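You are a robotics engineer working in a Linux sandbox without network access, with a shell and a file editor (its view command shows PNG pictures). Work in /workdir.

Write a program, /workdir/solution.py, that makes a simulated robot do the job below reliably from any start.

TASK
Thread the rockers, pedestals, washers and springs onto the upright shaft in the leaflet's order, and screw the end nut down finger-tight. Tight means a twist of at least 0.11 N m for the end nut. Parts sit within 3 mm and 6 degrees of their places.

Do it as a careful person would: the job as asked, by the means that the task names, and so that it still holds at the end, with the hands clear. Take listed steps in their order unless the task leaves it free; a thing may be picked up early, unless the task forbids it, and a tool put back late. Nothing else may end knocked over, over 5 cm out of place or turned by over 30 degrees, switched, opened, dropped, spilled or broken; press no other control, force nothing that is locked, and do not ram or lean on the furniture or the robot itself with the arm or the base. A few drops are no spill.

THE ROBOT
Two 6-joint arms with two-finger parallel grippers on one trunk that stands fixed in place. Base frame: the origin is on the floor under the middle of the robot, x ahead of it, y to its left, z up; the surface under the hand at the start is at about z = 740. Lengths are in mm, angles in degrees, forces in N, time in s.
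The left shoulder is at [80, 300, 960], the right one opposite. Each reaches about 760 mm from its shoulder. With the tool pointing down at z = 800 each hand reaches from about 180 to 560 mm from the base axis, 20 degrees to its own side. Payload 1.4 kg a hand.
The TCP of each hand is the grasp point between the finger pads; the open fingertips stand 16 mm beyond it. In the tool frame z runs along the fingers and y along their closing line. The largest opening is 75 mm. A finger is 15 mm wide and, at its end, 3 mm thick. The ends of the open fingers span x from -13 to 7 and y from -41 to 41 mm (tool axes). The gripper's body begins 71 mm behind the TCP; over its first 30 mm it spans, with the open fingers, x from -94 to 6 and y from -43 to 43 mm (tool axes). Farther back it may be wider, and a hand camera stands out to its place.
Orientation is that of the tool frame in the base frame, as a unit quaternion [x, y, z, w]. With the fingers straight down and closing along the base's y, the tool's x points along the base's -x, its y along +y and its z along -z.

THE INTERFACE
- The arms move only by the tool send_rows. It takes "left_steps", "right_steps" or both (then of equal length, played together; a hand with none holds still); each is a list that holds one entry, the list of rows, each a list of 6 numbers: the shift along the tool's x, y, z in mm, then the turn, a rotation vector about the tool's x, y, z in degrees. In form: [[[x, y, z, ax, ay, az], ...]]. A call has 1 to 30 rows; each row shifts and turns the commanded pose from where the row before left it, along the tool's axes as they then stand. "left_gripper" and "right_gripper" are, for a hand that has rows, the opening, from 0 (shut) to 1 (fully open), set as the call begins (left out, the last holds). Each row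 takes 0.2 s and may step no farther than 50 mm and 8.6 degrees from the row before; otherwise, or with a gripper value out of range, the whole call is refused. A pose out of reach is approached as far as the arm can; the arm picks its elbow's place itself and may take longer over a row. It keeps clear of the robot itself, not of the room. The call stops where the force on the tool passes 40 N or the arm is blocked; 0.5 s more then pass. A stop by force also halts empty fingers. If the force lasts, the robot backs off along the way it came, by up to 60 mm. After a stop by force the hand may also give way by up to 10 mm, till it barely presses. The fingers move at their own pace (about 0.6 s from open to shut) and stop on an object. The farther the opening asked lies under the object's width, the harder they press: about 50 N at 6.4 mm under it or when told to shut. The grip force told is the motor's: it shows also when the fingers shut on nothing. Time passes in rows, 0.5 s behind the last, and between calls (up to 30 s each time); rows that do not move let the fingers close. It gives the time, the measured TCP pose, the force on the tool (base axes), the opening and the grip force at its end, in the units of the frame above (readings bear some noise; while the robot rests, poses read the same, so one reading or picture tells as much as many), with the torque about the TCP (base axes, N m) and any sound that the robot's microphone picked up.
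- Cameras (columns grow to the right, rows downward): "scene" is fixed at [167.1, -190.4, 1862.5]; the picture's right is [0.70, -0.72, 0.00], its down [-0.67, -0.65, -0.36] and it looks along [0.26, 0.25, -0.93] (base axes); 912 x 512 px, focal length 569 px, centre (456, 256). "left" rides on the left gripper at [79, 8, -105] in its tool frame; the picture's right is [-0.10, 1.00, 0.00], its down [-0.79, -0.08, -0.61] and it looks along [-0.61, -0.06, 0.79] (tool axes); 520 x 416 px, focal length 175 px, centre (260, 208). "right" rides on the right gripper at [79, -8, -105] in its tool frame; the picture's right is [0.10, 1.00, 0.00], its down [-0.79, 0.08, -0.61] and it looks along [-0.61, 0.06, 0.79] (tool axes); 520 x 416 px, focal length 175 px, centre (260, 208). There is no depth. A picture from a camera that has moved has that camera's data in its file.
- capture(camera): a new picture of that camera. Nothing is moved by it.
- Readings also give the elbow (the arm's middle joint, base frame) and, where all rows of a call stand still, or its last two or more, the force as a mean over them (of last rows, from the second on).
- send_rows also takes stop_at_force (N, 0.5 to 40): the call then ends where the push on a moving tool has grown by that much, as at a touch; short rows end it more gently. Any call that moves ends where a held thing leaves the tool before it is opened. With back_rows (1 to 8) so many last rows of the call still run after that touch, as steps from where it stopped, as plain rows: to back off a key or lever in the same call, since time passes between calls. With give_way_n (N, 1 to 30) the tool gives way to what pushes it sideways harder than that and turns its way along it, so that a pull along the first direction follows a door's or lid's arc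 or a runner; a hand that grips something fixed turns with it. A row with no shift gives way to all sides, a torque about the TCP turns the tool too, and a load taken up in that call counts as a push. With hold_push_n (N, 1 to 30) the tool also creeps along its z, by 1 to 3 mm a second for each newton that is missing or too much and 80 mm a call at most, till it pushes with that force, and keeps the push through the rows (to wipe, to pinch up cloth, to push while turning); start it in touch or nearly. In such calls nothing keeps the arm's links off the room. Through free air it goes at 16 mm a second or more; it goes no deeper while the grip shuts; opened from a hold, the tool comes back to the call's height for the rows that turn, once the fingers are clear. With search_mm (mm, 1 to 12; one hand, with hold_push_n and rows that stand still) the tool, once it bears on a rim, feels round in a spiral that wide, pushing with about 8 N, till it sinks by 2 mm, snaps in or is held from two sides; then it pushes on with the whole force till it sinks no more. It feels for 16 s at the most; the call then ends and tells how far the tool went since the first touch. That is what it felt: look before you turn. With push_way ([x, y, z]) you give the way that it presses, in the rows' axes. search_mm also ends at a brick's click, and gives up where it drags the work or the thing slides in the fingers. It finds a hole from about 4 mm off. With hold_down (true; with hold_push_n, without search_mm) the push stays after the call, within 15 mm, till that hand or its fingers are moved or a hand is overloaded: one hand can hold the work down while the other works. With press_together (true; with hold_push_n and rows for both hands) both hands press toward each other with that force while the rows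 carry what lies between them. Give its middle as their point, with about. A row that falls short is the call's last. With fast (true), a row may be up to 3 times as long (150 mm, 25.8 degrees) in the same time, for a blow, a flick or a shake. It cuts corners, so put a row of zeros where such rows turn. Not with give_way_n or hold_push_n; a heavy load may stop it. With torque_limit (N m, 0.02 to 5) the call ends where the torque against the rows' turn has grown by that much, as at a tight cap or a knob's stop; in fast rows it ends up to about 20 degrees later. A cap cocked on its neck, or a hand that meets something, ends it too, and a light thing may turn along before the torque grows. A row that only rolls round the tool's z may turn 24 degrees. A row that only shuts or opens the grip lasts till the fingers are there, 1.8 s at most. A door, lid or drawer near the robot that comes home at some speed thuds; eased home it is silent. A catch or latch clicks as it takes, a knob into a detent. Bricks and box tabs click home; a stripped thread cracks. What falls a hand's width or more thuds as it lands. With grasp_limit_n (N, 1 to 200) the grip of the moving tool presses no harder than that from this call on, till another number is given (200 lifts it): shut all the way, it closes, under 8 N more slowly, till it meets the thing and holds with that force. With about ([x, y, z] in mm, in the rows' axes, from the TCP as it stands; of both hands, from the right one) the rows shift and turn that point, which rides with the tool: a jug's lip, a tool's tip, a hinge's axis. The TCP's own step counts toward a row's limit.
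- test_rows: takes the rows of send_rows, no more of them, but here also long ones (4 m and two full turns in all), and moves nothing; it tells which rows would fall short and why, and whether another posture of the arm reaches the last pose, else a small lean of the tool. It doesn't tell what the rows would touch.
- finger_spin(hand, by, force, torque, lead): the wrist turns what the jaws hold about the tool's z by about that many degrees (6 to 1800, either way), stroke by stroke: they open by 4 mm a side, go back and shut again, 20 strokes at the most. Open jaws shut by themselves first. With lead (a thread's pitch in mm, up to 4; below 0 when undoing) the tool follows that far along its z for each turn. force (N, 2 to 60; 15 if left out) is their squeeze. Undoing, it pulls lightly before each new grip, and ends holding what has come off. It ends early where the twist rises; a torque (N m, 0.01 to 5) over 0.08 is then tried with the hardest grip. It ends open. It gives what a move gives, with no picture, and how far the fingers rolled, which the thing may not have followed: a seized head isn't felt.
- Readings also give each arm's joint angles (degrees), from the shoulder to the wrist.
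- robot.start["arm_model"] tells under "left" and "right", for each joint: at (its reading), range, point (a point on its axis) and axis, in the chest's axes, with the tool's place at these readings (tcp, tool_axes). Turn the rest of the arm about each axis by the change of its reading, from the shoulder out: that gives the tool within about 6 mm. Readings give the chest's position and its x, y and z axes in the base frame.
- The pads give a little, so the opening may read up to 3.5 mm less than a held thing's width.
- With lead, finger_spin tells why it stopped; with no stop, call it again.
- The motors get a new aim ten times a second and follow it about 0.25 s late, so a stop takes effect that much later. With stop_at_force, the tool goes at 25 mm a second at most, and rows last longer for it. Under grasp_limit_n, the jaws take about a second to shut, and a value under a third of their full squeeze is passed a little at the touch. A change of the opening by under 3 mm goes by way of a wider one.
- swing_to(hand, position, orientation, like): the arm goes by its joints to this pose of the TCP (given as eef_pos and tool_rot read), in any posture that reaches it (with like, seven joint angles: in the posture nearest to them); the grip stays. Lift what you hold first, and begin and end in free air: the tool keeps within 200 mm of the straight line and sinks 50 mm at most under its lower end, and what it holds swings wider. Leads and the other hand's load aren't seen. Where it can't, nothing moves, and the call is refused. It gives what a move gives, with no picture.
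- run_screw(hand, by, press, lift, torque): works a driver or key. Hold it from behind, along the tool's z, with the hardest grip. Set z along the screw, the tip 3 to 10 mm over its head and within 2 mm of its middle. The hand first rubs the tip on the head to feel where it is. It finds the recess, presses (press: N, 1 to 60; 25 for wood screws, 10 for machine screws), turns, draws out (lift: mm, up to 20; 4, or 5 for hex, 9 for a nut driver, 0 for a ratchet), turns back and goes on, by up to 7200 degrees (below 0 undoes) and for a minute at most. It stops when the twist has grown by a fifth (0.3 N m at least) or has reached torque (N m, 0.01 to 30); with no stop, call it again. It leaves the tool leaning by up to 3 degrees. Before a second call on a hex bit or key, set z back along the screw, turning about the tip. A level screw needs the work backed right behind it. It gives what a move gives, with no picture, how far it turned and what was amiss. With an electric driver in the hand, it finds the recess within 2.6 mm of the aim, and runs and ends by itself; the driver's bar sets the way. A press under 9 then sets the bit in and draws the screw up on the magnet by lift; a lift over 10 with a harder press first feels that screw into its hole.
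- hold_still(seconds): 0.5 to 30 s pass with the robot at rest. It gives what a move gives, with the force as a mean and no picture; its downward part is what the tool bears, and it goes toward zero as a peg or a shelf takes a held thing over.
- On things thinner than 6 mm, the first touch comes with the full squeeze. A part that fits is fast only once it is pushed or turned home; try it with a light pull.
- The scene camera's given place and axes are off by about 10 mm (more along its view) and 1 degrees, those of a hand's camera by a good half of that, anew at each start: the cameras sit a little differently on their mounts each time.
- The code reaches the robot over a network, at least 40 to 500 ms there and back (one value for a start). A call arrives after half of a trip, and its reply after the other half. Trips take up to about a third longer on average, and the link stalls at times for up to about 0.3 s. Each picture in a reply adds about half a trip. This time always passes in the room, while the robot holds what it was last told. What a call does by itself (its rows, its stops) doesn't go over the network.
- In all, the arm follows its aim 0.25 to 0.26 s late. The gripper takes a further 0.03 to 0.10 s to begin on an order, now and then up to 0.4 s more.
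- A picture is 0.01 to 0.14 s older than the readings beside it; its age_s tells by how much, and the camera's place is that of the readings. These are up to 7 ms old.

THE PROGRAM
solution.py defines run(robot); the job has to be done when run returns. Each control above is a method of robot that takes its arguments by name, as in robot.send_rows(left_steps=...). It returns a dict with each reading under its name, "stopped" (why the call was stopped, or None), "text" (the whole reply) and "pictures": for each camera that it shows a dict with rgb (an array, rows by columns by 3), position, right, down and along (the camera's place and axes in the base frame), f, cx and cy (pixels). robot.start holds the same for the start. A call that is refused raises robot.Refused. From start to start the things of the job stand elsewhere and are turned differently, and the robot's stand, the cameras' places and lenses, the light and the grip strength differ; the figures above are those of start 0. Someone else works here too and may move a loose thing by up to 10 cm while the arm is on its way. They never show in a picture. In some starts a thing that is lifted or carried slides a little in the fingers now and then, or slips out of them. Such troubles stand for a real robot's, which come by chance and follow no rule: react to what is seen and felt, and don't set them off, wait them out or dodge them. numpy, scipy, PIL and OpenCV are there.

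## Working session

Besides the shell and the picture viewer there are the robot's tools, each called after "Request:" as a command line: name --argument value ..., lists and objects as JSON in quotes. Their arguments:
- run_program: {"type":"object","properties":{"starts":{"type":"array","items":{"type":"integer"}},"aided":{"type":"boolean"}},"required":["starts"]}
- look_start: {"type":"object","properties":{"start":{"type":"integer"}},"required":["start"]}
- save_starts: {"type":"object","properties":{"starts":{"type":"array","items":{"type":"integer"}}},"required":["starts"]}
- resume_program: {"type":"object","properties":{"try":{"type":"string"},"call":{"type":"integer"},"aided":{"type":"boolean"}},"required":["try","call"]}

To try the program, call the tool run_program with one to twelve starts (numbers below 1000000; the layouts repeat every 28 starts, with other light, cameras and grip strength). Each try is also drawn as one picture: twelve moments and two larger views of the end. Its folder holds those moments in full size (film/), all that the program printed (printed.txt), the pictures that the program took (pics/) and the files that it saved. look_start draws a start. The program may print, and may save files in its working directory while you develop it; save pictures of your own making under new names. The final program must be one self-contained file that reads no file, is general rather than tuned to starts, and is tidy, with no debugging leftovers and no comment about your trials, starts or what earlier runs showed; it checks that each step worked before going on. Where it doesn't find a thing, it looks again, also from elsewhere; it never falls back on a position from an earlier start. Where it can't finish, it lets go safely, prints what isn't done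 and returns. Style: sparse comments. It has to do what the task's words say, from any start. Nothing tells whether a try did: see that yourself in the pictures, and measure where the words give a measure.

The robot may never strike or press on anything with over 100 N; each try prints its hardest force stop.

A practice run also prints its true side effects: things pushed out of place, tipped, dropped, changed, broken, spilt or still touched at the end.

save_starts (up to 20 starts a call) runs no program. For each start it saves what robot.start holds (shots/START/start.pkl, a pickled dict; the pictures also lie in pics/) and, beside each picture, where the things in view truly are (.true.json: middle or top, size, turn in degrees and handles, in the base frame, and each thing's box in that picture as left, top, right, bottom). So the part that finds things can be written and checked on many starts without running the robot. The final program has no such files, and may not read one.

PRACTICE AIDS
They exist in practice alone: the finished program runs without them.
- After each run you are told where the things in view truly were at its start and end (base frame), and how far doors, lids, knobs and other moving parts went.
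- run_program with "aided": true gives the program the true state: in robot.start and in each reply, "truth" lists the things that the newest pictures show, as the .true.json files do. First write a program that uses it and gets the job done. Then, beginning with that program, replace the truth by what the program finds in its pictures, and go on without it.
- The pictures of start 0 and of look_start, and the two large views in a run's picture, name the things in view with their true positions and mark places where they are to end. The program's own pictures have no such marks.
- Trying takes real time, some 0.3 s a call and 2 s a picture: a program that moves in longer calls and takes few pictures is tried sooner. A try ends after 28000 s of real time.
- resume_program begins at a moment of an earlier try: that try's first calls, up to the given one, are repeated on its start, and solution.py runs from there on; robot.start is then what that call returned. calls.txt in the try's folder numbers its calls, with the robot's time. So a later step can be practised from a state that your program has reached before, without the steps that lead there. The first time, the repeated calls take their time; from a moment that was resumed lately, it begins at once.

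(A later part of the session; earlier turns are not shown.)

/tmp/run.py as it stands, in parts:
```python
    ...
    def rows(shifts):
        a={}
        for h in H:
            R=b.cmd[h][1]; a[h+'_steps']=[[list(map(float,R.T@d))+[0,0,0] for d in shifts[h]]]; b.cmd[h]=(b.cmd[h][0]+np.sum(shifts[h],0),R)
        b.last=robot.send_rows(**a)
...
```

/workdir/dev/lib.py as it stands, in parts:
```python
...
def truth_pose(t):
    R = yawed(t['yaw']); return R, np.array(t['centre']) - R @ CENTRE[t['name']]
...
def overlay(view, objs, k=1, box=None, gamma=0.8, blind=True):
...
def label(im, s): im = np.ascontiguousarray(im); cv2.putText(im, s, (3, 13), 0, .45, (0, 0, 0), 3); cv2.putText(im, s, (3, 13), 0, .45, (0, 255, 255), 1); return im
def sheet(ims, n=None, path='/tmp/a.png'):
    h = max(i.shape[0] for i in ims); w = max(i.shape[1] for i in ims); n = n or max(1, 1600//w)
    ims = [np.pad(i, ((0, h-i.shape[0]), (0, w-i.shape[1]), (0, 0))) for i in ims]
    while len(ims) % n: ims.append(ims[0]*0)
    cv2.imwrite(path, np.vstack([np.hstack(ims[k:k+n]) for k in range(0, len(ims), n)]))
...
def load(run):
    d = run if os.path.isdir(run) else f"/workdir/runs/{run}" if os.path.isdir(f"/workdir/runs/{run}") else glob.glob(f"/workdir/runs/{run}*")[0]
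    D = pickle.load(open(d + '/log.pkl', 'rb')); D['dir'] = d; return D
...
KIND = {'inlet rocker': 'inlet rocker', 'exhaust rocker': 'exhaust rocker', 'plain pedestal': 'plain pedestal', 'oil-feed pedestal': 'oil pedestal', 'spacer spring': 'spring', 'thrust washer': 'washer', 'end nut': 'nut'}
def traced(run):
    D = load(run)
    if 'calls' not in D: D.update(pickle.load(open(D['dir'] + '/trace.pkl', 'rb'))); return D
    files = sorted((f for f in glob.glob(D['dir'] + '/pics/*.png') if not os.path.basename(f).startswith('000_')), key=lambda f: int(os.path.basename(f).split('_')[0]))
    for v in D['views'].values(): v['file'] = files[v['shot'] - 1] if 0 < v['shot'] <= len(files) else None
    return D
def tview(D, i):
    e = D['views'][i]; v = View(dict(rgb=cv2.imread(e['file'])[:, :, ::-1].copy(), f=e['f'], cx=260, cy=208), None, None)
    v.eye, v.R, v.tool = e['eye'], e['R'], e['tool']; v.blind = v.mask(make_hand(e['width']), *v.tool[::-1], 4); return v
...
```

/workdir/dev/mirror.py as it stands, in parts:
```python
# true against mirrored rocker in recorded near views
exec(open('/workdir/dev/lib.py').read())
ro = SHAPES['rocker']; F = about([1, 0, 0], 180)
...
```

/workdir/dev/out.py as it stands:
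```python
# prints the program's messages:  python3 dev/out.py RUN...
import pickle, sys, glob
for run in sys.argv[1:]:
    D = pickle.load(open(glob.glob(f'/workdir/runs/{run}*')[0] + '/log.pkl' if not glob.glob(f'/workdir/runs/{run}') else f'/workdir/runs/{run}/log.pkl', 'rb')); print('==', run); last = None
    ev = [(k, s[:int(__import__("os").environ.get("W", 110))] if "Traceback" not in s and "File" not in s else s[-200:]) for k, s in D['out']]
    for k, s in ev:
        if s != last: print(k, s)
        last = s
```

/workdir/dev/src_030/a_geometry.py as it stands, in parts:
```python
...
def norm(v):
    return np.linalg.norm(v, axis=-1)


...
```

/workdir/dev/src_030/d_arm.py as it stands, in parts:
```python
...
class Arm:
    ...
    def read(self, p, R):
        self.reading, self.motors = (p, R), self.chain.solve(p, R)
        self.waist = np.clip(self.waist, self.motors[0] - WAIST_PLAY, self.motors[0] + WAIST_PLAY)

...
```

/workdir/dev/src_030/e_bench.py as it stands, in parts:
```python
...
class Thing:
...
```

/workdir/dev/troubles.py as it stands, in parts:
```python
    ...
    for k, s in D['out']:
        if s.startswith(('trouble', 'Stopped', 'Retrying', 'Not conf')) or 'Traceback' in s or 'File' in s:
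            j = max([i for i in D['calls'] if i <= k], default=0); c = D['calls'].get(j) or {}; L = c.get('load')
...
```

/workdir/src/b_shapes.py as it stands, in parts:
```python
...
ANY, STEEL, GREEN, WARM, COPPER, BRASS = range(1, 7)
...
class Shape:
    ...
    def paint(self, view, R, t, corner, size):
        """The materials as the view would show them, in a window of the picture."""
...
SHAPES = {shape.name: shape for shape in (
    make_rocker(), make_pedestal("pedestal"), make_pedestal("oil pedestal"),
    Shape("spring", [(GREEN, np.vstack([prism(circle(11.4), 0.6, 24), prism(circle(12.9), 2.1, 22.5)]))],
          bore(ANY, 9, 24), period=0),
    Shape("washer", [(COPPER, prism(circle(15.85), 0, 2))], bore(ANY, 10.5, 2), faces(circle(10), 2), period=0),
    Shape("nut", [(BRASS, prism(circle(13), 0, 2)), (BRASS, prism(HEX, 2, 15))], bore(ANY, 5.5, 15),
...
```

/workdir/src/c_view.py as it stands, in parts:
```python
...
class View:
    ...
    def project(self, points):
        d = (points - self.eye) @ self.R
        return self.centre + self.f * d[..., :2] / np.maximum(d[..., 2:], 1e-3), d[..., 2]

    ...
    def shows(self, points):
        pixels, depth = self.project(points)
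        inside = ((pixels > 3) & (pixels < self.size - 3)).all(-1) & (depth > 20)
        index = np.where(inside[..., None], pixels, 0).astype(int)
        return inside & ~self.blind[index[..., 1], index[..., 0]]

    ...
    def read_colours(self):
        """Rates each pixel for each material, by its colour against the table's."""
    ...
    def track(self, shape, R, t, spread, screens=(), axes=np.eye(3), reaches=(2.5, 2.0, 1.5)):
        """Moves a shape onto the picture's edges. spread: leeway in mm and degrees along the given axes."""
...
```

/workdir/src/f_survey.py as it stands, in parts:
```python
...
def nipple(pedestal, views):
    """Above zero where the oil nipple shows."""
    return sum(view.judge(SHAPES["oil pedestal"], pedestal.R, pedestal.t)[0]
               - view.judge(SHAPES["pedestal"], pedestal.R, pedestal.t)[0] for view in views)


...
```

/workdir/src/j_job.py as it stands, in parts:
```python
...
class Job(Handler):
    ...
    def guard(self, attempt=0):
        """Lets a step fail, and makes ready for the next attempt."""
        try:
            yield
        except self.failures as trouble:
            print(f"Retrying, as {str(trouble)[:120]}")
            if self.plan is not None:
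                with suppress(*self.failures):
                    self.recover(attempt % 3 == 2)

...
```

Request:
run_program --starts '[2,9]' --aided true

```text
start 2: the program ran to its end; ended at 1437 s after 614 calls; force stops 0; side effects: rocker inlet6 was dropped, not set down; rocker exhaust8 was dropped, not set down; rocker exhaust2 was dropped, not set down; rocker inlet12 was dropped, not set down; rocker pedestal13 was dropped, not set down; picture: runs/032_start2/film.png
truly, at the start (base frame, mm): inlet rocker middle [539.0, 254.0, 749.0], turned -122.0 degrees; plain pedestal middle [292.0, -198.0, 751.0], turned 69.0 degrees; exhaust rocker middle [316.0, 162.0, 749.0], turned -105.0 degrees; thrust washer middle [445.0, -254.0, 757.0], turned -90.0 degrees; spacer spring middle [299.0, -294.0, 752.0], turned 77.0 degrees; thrust washer middle [445.0, -202.0, 757.0], turned -90.0 degrees; inlet rocker middle [556.0, 380.0, 749.0], turned -139.0 degrees; oil-feed pedestal middle [564.0, -113.0, 751.0], turned -44.0 degrees; exhaust rocker middle [388.0, 402.0, 749.0], turned -78.0 degrees; thrust washer middle [445.0, -150.0, 757.0], turned -90.0 degrees; spacer spring middle [316.0, -17.0, 752.0], turned -1.0 degrees; thrust washer middle [445.0, -98.0, 757.0], turned -90.0 degrees; inlet rocker middle [373.0, 521.0, 749.0], turned 124.0 degrees; plain pedestal middle [639.0, 15.0, 751.0], turned -122.0 degrees; exhaust rocker middle [433.0, 242.0, 749.0], turned -48.0 degrees; thrust washer middle [445.0, -46.0, 757.0], turned -90.0 degrees
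truly, at the end (base frame, mm): inlet rocker middle [606.0, 328.0, 751.0], turned 88.0 degrees; plain pedestal middle [292.0, -198.0, 751.0], turned 69.0 degrees; exhaust rocker middle [298.0, 152.0, 749.0], turned -98.0 degrees; thrust washer middle [445.0, -254.0, 757.0], turned -90.0 degrees; spacer spring middle [299.0, -294.0, 752.0], turned 77.0 degrees; thrust washer middle [445.0, -202.0, 757.0], turned -90.0 degrees; inlet rocker middle [475.0, 378.0, 749.0], turned -32.0 degrees; oil-feed pedestal middle [556.0, -24.0, 751.0], turned -97.0 degrees; exhaust rocker middle [319.0, 363.0, 751.0], turned -74.0 degrees; thrust washer middle [445.0, -150.0, 757.0], turned -90.0 degrees; spacer spring middle [316.0, -17.0, 752.0], turned -1.0 degrees; thrust washer middle [445.0, -98.0, 757.0], turned -90.0 degrees; inlet rocker middle [425.0, 566.0, 749.0], turned 99.0 degrees; plain pedestal middle [342.0, -67.0, 751.0], turned -170.0 degrees; exhaust rocker middle [489.0, 226.0, 749.0], turned -51.0 degrees; thrust washer middle [445.0, -46.0, 757.0], turned -90.0 degrees
truly, parts that move: bronze bush slides from 0 (shut) to 24 (open) mm: 0 at the start, 0 to 0 on the way, 0 at the end
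calls 614 cpu 242 stack 0 troubles 0 []

start 9: the program ran to its end; ended at 2568 s after 1035 calls; force stops 0; side effects: rocker nut on the floor; rocker inlet0 was dropped, not set down; rocker feed7 was dropped, not set down; rocker exhaust2 was dropped, not set down; rocker pedestal1 was dropped, not set down; rocker inlet6 was dropped, not set down; picture: runs/032_start9/film.png
truly, at the start (base frame, mm): inlet rocker middle [520.0, 217.0, 749.0], turned 92.0 degrees; plain pedestal middle [650.0, -213.0, 751.0], turned 17.0 degrees; exhaust rocker middle [514.0, 330.0, 749.0], turned 13.0 degrees; thrust washer middle [495.0, -354.0, 757.0], turned -90.0 degrees; spacer spring middle [409.0, 54.0, 752.0], turned 179.0 degrees; thrust washer middle [495.0, -302.0, 757.0], turned -90.0 degrees; inlet rocker middle [631.0, 180.0, 749.0], turned -151.0 degrees; oil-feed pedestal middle [395.0, -146.0, 751.0], turned 27.0 degrees; exhaust rocker middle [417.0, -26.0, 749.0], turned -140.0 degrees; thrust washer middle [495.0, -250.0, 757.0], turned -90.0 degrees; spacer spring middle [554.0, -145.0, 752.0], turned -167.0 degrees; thrust washer middle [495.0, -198.0, 757.0], turned -90.0 degrees; inlet rocker middle [323.0, 71.0, 749.0], turned -82.0 degrees; plain pedestal middle [635.0, -334.0, 751.0], turned -93.0 degrees; exhaust rocker middle [404.0, 139.0, 749.0], turned 60.0 degrees; thrust washer middle [495.0, -146.0, 757.0], turned -90.0 degrees
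truly, at the end (base frame, mm): inlet rocker middle [512.0, 212.0, 749.0], turned 94.0 degrees; plain pedestal middle [370.0, -364.0, 751.0], turned -70.0 degrees; exhaust rocker middle [549.0, 321.0, 749.0], turned 45.0 degrees; thrust washer middle [495.0, -354.0, 757.0], turned -90.0 degrees; spacer spring middle [409.0, 54.0, 752.0], turned 179.0 degrees; thrust washer middle [504.0, -300.0, 756.0], turned -94.0 degrees; inlet rocker middle [431.0, 237.0, 749.0], turned -101.0 degrees; oil-feed pedestal middle [384.0, -183.0, 751.0], turned 175.0 degrees; exhaust rocker middle [380.0, -80.0, 749.0], turned -159.0 degrees; thrust washer middle [495.0, -250.0, 757.0], turned -90.0 degrees; spacer spring middle [554.0, -145.0, 752.0], turned -167.0 degrees; thrust washer middle [495.0, -198.0, 757.0], turned -90.0 degrees; plain pedestal middle [530.0, -303.0, 758.0], turned -144.0 degrees; exhaust rocker middle [360.0, 133.0, 749.0], turned 37.0 degrees; thrust washer middle [495.0, -146.0, 757.0], turned -90.0 degrees; bronze bush middle [213.0, -760.0, 848.0], slid to 0.0 (shut 0.0, open 24.0)
truly, parts that move: bronze bush slides from 0 (shut) to 24 (open) mm: 0 at the start, 0 to 0 on the way, 0 at the end
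calls 1035 cpu 742 stack 0 troubles 11 []
```

```bash
cd /workdir && cat > dev/toss.py <<'E'
exec(open('/workdir/dev/lib.py').read())
for run in sys.argv[1:]:
    D = load(run); print('==', run)
    for k, s in D['out']:
        if s.startswith(('dropped', 'LOST', 'trouble', 'Retrying')) or (s.startswith(('restage', 'drag')) ) or 'mirror' in s and float(s.split()[2]) > float(s.split()[1]) - .08 or 'Traceback' in s or 'File' in s:
            extra = ''
            if s.startswith('dropped'):
                kind = ' '.join(s.split()[1:3]) if not s.startswith('dropped nut') else 'nut'
                V = D['views'][max(i for i in D['views'] if i <= k)]
                T = [t for t in D['log'][max(i for i in D['views'] if i <= k) - 1][2].get('truth') or [] if KIND.get(t['name']) == kind]
                extra = [(np.round(t['centre']).astype(int).tolist(), int(t['yaw']), int(t['tilt'])) for t in sorted(T, key=lambda t: norm(np.array(t['centre']) - V['eye'] - 200 * V['R'] @ [0, -.35, .93]))[:2 if 'False' in s else 1]]
            print(k, s.replace('np.float64', '').replace('array', '')[:110], extra)
E
python3 dev/toss.py 032_start2 032_start9
```

```text
== 032_start2
101 dropped inlet rocker 183 0 False False [([556, 380, 749], -139, 0), ([373, 521, 749], 124, 0)]
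116 dropped exhaust rocker 130 0 True ('rocker', ([382.2, 408.4, 740. ]), '-78') [([385, 402, 749], -78, 0)]
131 dropped inlet rocker 88 0 True ('rocker', ([376.4, 520.3, 740. ]), '124') [([370, 520, 749], 124, 0)]
145 dropped exhaust rocker 100 0 True ('rocker', ([349.8, 397.2, 740. ]), '-41') [([354, 393, 749], -42, 0)]
145 restage inlet rocker [559.6 385.4 740. ] left 180 15.0 -3 2.5 
173 dropped inlet rocker 144 0 True ('rocker', ([513.1, 359.4, 740. ]), '-88') [([514, 353, 749], -88, 0)]
186 dropped exhaust rocker 69 15 True ('rocker', ([327.5, 373.3, 740. ]), '-69') [([330, 367, 749], -70, 0)]
201 dropped inlet rocker 178 0 True ('rocker', ([496.2, 386.9, 740. ]), '-18') [([501, 385, 749], -18, 0)]
216 dropped exhaust rocker 81 28 True ('rocker', ([308.1, 155.7, 740. ]), '-96') [([310, 150, 749], -96, 0)]
230 dropped inlet rocker 134 28 True ('rocker', ([491. , 386.3, 740. ]), '-21') [([496, 385, 749], -22, 0)]
243 dropped exhaust rocker 106 28 True ('rocker', ([322.1, 371.6, 740. ]), '-69') [([325, 366, 749], -69, 0)]
256 dropped inlet rocker 122 0 True ('rocker', ([430. , 566.4, 740. ]), '98') [([426, 566, 749], 98, 0)]
271 dropped exhaust rocker 146 15 True ('rocker', ([304.1, 154.8, 740. ]), '-97') [([307, 150, 749], -98, 0)]
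286 dropped inlet rocker 191 0 True ('rocker', ([428.2, 566.7, 740. ]), '99') [([425, 566, 749], 99, 0)]
333 dropped exhaust rocker 191 0 False False [([307, 150, 749], -98, 0), ([319, 363, 751], -75, 90)]
347 dropped inlet rocker 88 0 True ('rocker', ([482.3, 382.6, 740. ]), '-27') [([487, 381, 749], -27, 0)]
360 dropped exhaust rocker 167 28 True ('rocker', ([297.7, 156.4, 740. ]), '-97') [([300, 152, 749], -98, 0)]
374 dropped inlet rocker 125 28 True ('rocker', ([470.2, 380.6, 740. ]), '-32') [([475, 378, 749], -32, 0)]
388 dropped exhaust rocker 65 0 True ('rocker', ([295. , 156.9, 740. ]), '-98') [([298, 152, 749], -98, 0)]
388 restage plain pedestal [645.2  11.4 740. ] right 164 44.0 -19 2.5 
423 dropped plain pedestal 143 0 True ('pedestal', ([357.7, -83.7, 740. ]), '-139') [([354, -78, 751], -139, 0)]
423 restage oil pedestal [ 561.5 -114.4  740. ] right 90 30.0 -1 2.5 
453 dropped oil pedestal 117 0 True ('oil pedestal', ([547.9, -83.8, 740. ]), '-139') [([549, -85, 751], -139, 0)]
466 dropped nut 72 0 True ('nut', ([340.5,  80.2, 740. ]), '112') []
481 dropped plain pedestal 176 0 True ('pedestal', ([347. , -75.6, 740. ]), '-170') [([346, -68, 751], -170, 0)]
496 dropped oil pedestal 84 28 True ('oil pedestal', ([531.2, -64.6, 740. ]), '-147') [([532, -67, 751], -147, 0)]
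512 dropped nut 87 15 True ('nut', ([336.2,  78.7, 740. ]), '-8') []
526 dropped plain pedestal 153 0 True ('pedestal', ([342.3, -75.1, 740. ]), '-170') [([342, -67, 751], -170, 0)]
526 restage oil pedestal [527.3 -62.5 740. ] left 90 30.0 -4 2.5 
598 dropped oil pedestal 83 0 False False [([556, -24, 751], -97, 0)]
613 dropped nut 67 15 True ('nut', ([335.4,  79.1, 740. ]), '108') []
== 032_start9
62 dropped inlet rocker 118 0 True ('rocker', ([521.6, 209. , 740. ]), '94') [([518, 216, 749], 93, 0)]
76 dropped exhaust rocker 95 0 True ('rocker', ([388., -48., 740.]), '-142') [([384, -54, 749], -142, 0)]
92 dropped inlet rocker 182 15 True ('rocker', ([520.5, 205.6, 740. ]), '94') [([517, 212, 749], 94, 0)]
105 dropped exhaust rocker 132 15 True ('rocker', ([366.5, 121.4, 740. ]), '62') [([366, 128, 749], 62, 0)]
119 dropped inlet rocker 98 0 True ('rocker', ([315.4,  70.3, 740. ]), '-80') [([317, 65, 749], -81, 0)]
134 dropped exhaust rocker 146 28 True ('rocker', ([366.9, 120.5, 740. ]), '63') [([367, 127, 749], 63, 0)]
134 restage inlet rocker [635.5 183.4 740. ] left 180 30.0 -5 2.5 
161 dropped inlet rocker 181 0 True ('rocker', ([438.7, 239.6, 740. ]), '-104') [([438, 235, 749], -104, 0)]
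168 Retrying, as the right arm stopped: stopped in row 4 (right hand): the held thing left the tool; the commanded 
228 dropped exhaust rocker 99 0 False False [([367, 127, 749], 63, 0), ([380, -80, 749], -159, 0)]
241 dropped inlet rocker 74 0 True ('rocker', ([515.6, 206. , 740. ]), '94') [([512, 212, 749], 94, 0)]
249 Retrying, as the exhaust rocker is not where it was 
262 dropped exhaust rocker 192 15 True ('rocker', ([560.4, 296.5, 740. ]), '24') [([562, 301, 749], 24, 0)]
275 dropped inlet rocker 92 0 True ('rocker', ([435.8, 239.4, 740. ]), '-102') [([436, 234, 749], -102, 0)]
289 dropped exhaust rocker 73 0 True ('rocker', ([357.8, 128.2, 740. ]), '37') [([361, 134, 749], 37, 0)]
337 dropped inlet rocker 149 0 False False [([512, 212, 749], 94, 0), ([436, 234, 749], -102, 0)]
352 dropped exhaust rocker 63 0 True ('rocker', ([358. , 127.8, 740. ]), '37') [([360, 133, 749], 37, 0)]
365 dropped inlet rocker 131 15 True ('rocker', ([434.9, 240.9, 740. ]), '-102') [([435, 236, 749], -102, 0)]
378 dropped exhaust rocker 112 0 True ('rocker', ([555.4, 314.8, 740. ]), '39') [([556, 319, 749], 39, 0)]
391 dropped inlet rocker 118 0 True ('rocker', ([431.4, 242. , 740. ]), '-101') [([431, 237, 749], -101, 0)]
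404 dropped exhaust rocker 184 0 True ('rocker', ([548.2, 316. , 740. ]), '45') [([549, 321, 749], 45, 0)]
404 restage plain pedestal [ 643.  -334.3  740. ] right 90 30.0 -3 2.5 
412 Retrying, as the right arm stopped: stopped in row 9 (right hand): the held thing left the tool; the commanded 
515 Retrying, as no plain pedestal is to be seen 
574 Retrying, as no plain pedestal is to be seen 
629 Retrying, as no plain pedestal is to be seen 
686 Retrying, as no plain pedestal is to be seen 
737 Retrying, as no plain pedestal is to be seen 
792 Retrying, as no plain pedestal is to be seen 
847 Retrying, as no plain pedestal is to be seen 
847 LOST plain pedestal 
847 restage oil pedestal [ 396.7 -148.9  740. ] right 90 0.0 -0 2.5 
873 dropped oil pedestal 200 15 True ('oil pedestal', ([ 383.6, -179.5,  740. ]), '54') [([380, -177, 751], 54, 0)]
887 dropped nut 164 28 True ('nut', ([ 426.7, -267.3,  740. ]), '66') []
887 restage plain pedestal [ 647.7 -206.7  740. ] right 0 30.0 -6 2.5 
913 dropped plain pedestal 179 15 True ('pedestal', ([ 397. , -358.3,  740. ]), '-58') [([390, -362, 751], -58, 0)]
913 restage oil pedestal [ 382.8 -179.7  740. ] right 270 0.0 -2 2.5 
941 dropped oil pedestal 148 28 True ('oil pedestal', ([ 393. , -184.1,  740. ]), '-167') [([393, -187, 751], -167, 0)]
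990 dropped nut 158 0 False False []
997 Retrying, as the right arm stopped: stopped in row 4 (right hand): the held thing left the tool; the commanded 
1018 dropped plain pedestal 137 28 True ('pedestal', ([ 377. , -361.6,  740. ]), '-69') [([370, -364, 751], -70, 0)]
1034 dropped oil pedestal 130 0 True ('oil pedestal', ([ 385.2, -181.4,  740. ]), '175') [([384, -183, 751], 175, 0)]
```

```bash
cd /workdir && cat > /tmp/t.py <<'E'
exec(open('/workdir/dev/lib.py').read())
ims = []
for run, spot, a, b in (('032_start2', (606, 328, 751), 56, 101), ('032_start2', (319, 363, 751), 292, 333), ('032_start2', (556, -24, 751), 550, 598), ('032_start9', (530, -303, 758), 412, 460), ('032_start9', None, 295, 337)):
    D = traced(run)
    if spot is None:
        seen = {}
        for i in D['views']:
            if a <= i <= b:
                for t in D['log'][i - 1][2].get('truth') or []:
                    if t['name'] == 'inlet rocker': seen[tuple(np.round(t['centre']).astype(int))] = (int(t['yaw']), int(t['tilt']))
        print(seen); cand = [k for k, v in seen.items() if v[1] > 3 or k[2] != 749]
        if not cand: continue
        spot = cand[0]
    spot = np.array(spot, float); vs = []
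    for i, V in D['views'].items():
        if a <= i <= b:
            v = tview(D, i)
            if v.shows(spot): vs.append((norm(spot - v.eye), i, v))
    for d, i, v in sorted(vs, key=lambda x: x[0])[:3]:
        u = v.project(spot)[0]; T = [t for t in D['log'][i - 1][2].get('truth') or [] if norm(t['centre'] - spot) < 4]
        ims.append(label(overlay(v, [], 3, (u[0] - 60, u[1] - 48, u[0] + 60, u[1] + 48), blind=False), '%s %d d%.0f' % (run[-2:], i, d)))
    print(T)
sheet(ims, 3)
E
OMP_NUM_THREADS=1 python3 /tmp/t.py
```

```text
[{'name': 'inlet rocker', 'centre': [606.0, 328.0, 751.0], 'size': [82.0, 34.0, 18.0], 'yaw': 88.0, 'tilt': 90, 'foot_top_z': [725.0, 778.0]}]
[{'name': 'exhaust rocker', 'centre': [319.0, 363.0, 751.0], 'size': [82.0, 34.0, 18.0], 'yaw': -75.0, 'tilt': 90, 'foot_top_z': [725.0, 778.0]}]
[{'name': 'oil-feed pedestal', 'centre': [556.0, -24.0, 751.0], 'size': [54.0, 67.0, 22.0], 'yaw': -97.0, 'tilt': 0, 'foot_top_z': [740.0, 762.0]}]
[{'name': 'plain pedestal', 'centre': [530.0, -303.0, 758.0], 'size': [54.0, 47.0, 22.0], 'yaw': -144.0, 'tilt': 25, 'foot_top_z': [734.0, 782.0]}]
{(np.int64(512), np.int64(212), np.int64(749)): (94, 0), (np.int64(436), np.int64(234), np.int64(749)): (-102, 0), (np.int64(108), np.int64(-183), np.int64(55)): (-158, 0)}
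[{'name': 'inlet rocker', 'centre': [108.0, -183.0, 55.0], 'size': [82.0, 34.0, 18.0], 'yaw': -158.0, 'tilt': 0, 'foot_top_z': [46.0, 64.0]}]
```

View /tmp/a.png

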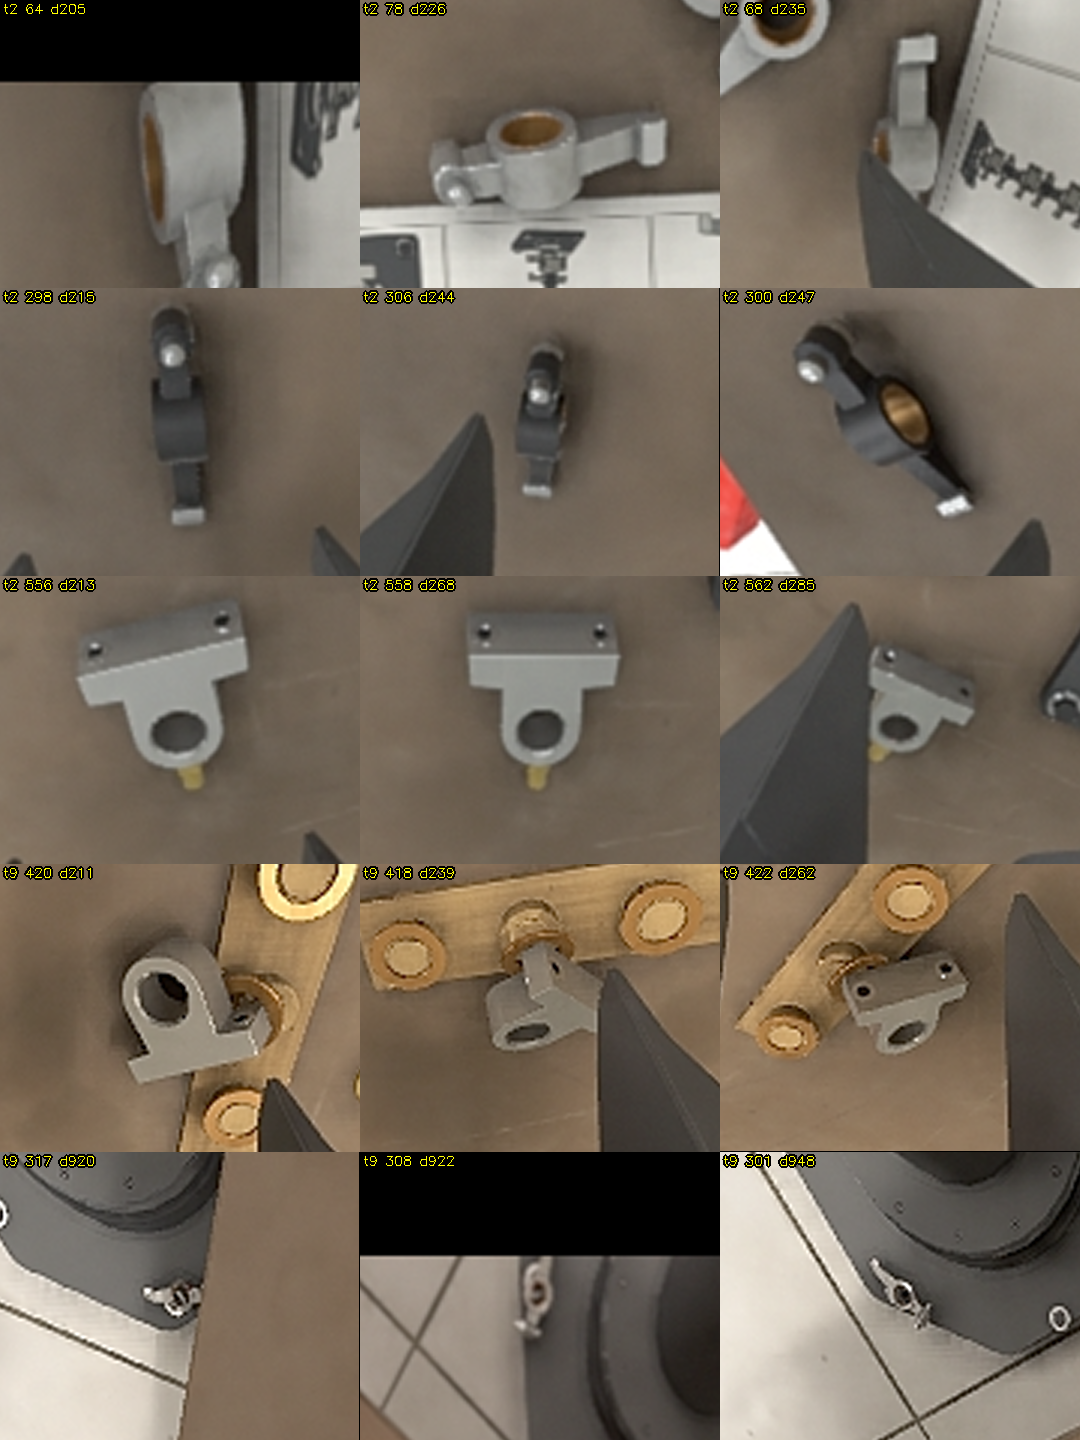

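```bash
cd /workdir && python3 dev/out.py 032_start2 | awk '$1>=550 && $1<=600' | cut -c1-100; cat > /tmp/t.py <<'E'
exec(open('/workdir/dev/lib.py').read())
D = traced('032_start2')
print([(n, k, t.round()) for n, R, t, k in D['views'][max(i for i in D['views'] if i < 598)]['things'] if 'pedestal' in n])
R, t = truth_pose(dict(name='oil-feed pedestal', yaw=-97, centre=[556, -24, 751]))
for i in (556, 558, 560, 562):
    if i not in D['views']: continue
    v = tview(D, i); v.read_colours(); s = v.track(SHAPES['pedestal'], R, t, [4, 4, 1, .5, .5, 8]); o = v.track(SHAPES['oil pedestal'], s.R, s.t, [1, 1, 1, .5, .5, 1])
    u = v.project(s.R @ [0, 31, 11] + s.t)[0].astype(int)
    print(i, D['views'][i]['where'][-30:], s.support, o.support, nipple(Thing('pedestal', s.R, s.t), [v]), {m: round(float(r[u[1], u[0]]), 2) for m, r in v.rates.items()}, v.table[u[1], u[0]], v.rgb[u[1], u[0]], v.rgb[u[1], u[0] + 15])
E
OMP_NUM_THREADS=1 python3 /tmp/t.py
```

```text
556   confirm pedestal s0.80 [553.6 -24.3 739.9]
565   confirm oil pedestal s0.47 [772.3 216.3 740. ]
598 dropped oil pedestal 83 0 False False
598 direct nut [337.4  75.6 740. ] right 60 52.0 -1 2.5
[('pedestal', 'plain pedestal', array([ 284., -195.,  740.])), ('pedestal', 'plain pedestal', array([343., -74., 740.])), ('pedestal', 'plain pedestal', array([553., -23., 740.]))]
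556 _run>seek>confirm>look_at 0.801615 0.7988478 -48.278687 {2: -1.0, 3: -1.0, 4: 1.0, 5: -1.0, 6: 0.52} 0.0 [123 105  52] [80 70 58]
558 _run>seek>look_at 0.825414 0.81597084 21.449951 {2: -1.0, 3: -1.0, 4: 1.0, 5: -1.0, 6: 1.0} 0.0 [122 104  53] [82 71 59]
560 _run>seek>look_at 0.7868703 0.7774591 -13.080811 {2: -1.0, 3: -0.21, 4: -1.0, 5: -1.0, 6: -1.0} 0.60334086 [111 103  73] [86 76 62]
562 _run>seek>look_at 0.78094983 0.7852619 -3.231079 {2: -0.0, 3: -0.0, 4: 0.0, 5: -0.0, 6: 0.0} 0.0 [126 109  62] [65 57 46]
```

```bash
cd /workdir && cat > /tmp/t.py <<'E'
exec(open('/workdir/dev/lib.py').read())
oil = SHAPES['oil pedestal']; rows = []
for run in sys.argv[1:]:
    D = traced(run)
    for i, V in D['views'].items():
        if not V.get('file') or i == 0 or V['load'] or 'look_at' not in V['where']: continue
        T = [t for t in D['log'][i - 1][2].get('truth') or [] if 'pedestal' in t['name'] and t['tilt'] == 0 and t['centre'][2] < 753 and norm(t['centre'] - V['eye']) < 330]
        if not T: continue
        v = tview(D, i); v.read_colours()
        for t in T:
            R, p = truth_pose(t)
            if not v.shows(oil.points @ R.T + p).all(): continue
            s = v.track(SHAPES['pedestal'], R, p, [4, 4, 1, .5, .5, 4])
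            if s.support < .6: continue
            m = oil.paint(v, s.R, s.t, np.zeros(2), v.size) == BRASS
            if m.sum() < 5: continue
            rows.append((t['name'][0] == 'o', m.sum(), v.rates[BRASS][m].mean(), nipple(Thing('pedestal', s.R, s.t), [v]) / m.sum(), v.table[m].mean()))
A = np.array(rows); np.set_printoptions(precision=2)
for o in (0, 1): print(o, (A[:, 0] == o).sum()); print(np.percentile(A[A[:, 0] == o, 1:], [0, 3, 10, 50, 90, 97, 100], axis=0).T)
E
OMP_NUM_THREADS=1 python3 /tmp/t.py 032_start2 032_start9 $(ls runs | grep -E '^02[79]')
```

```text
0 91
[[ 19.    29.1   68.   206.   355.   455.3  555.  ]
 [ -1.    -1.    -1.    -1.    -1.    -1.    -1.  ]
 [ -1.67  -1.06  -1.01  -1.    -0.93  -0.9   -0.53]
 [  0.     0.     0.75   0.98   1.     1.     1.  ]]
1 51
[[ 23.    43.    82.   214.   481.   483.   494.  ]
 [ -0.78  -0.17   0.38   0.7    0.86   0.92   0.94]
 [ -0.78  -0.17   0.38   0.71   1.09   1.37   1.41]
 [  0.     0.     0.01   0.04   0.11   0.32   0.6 ]]
```

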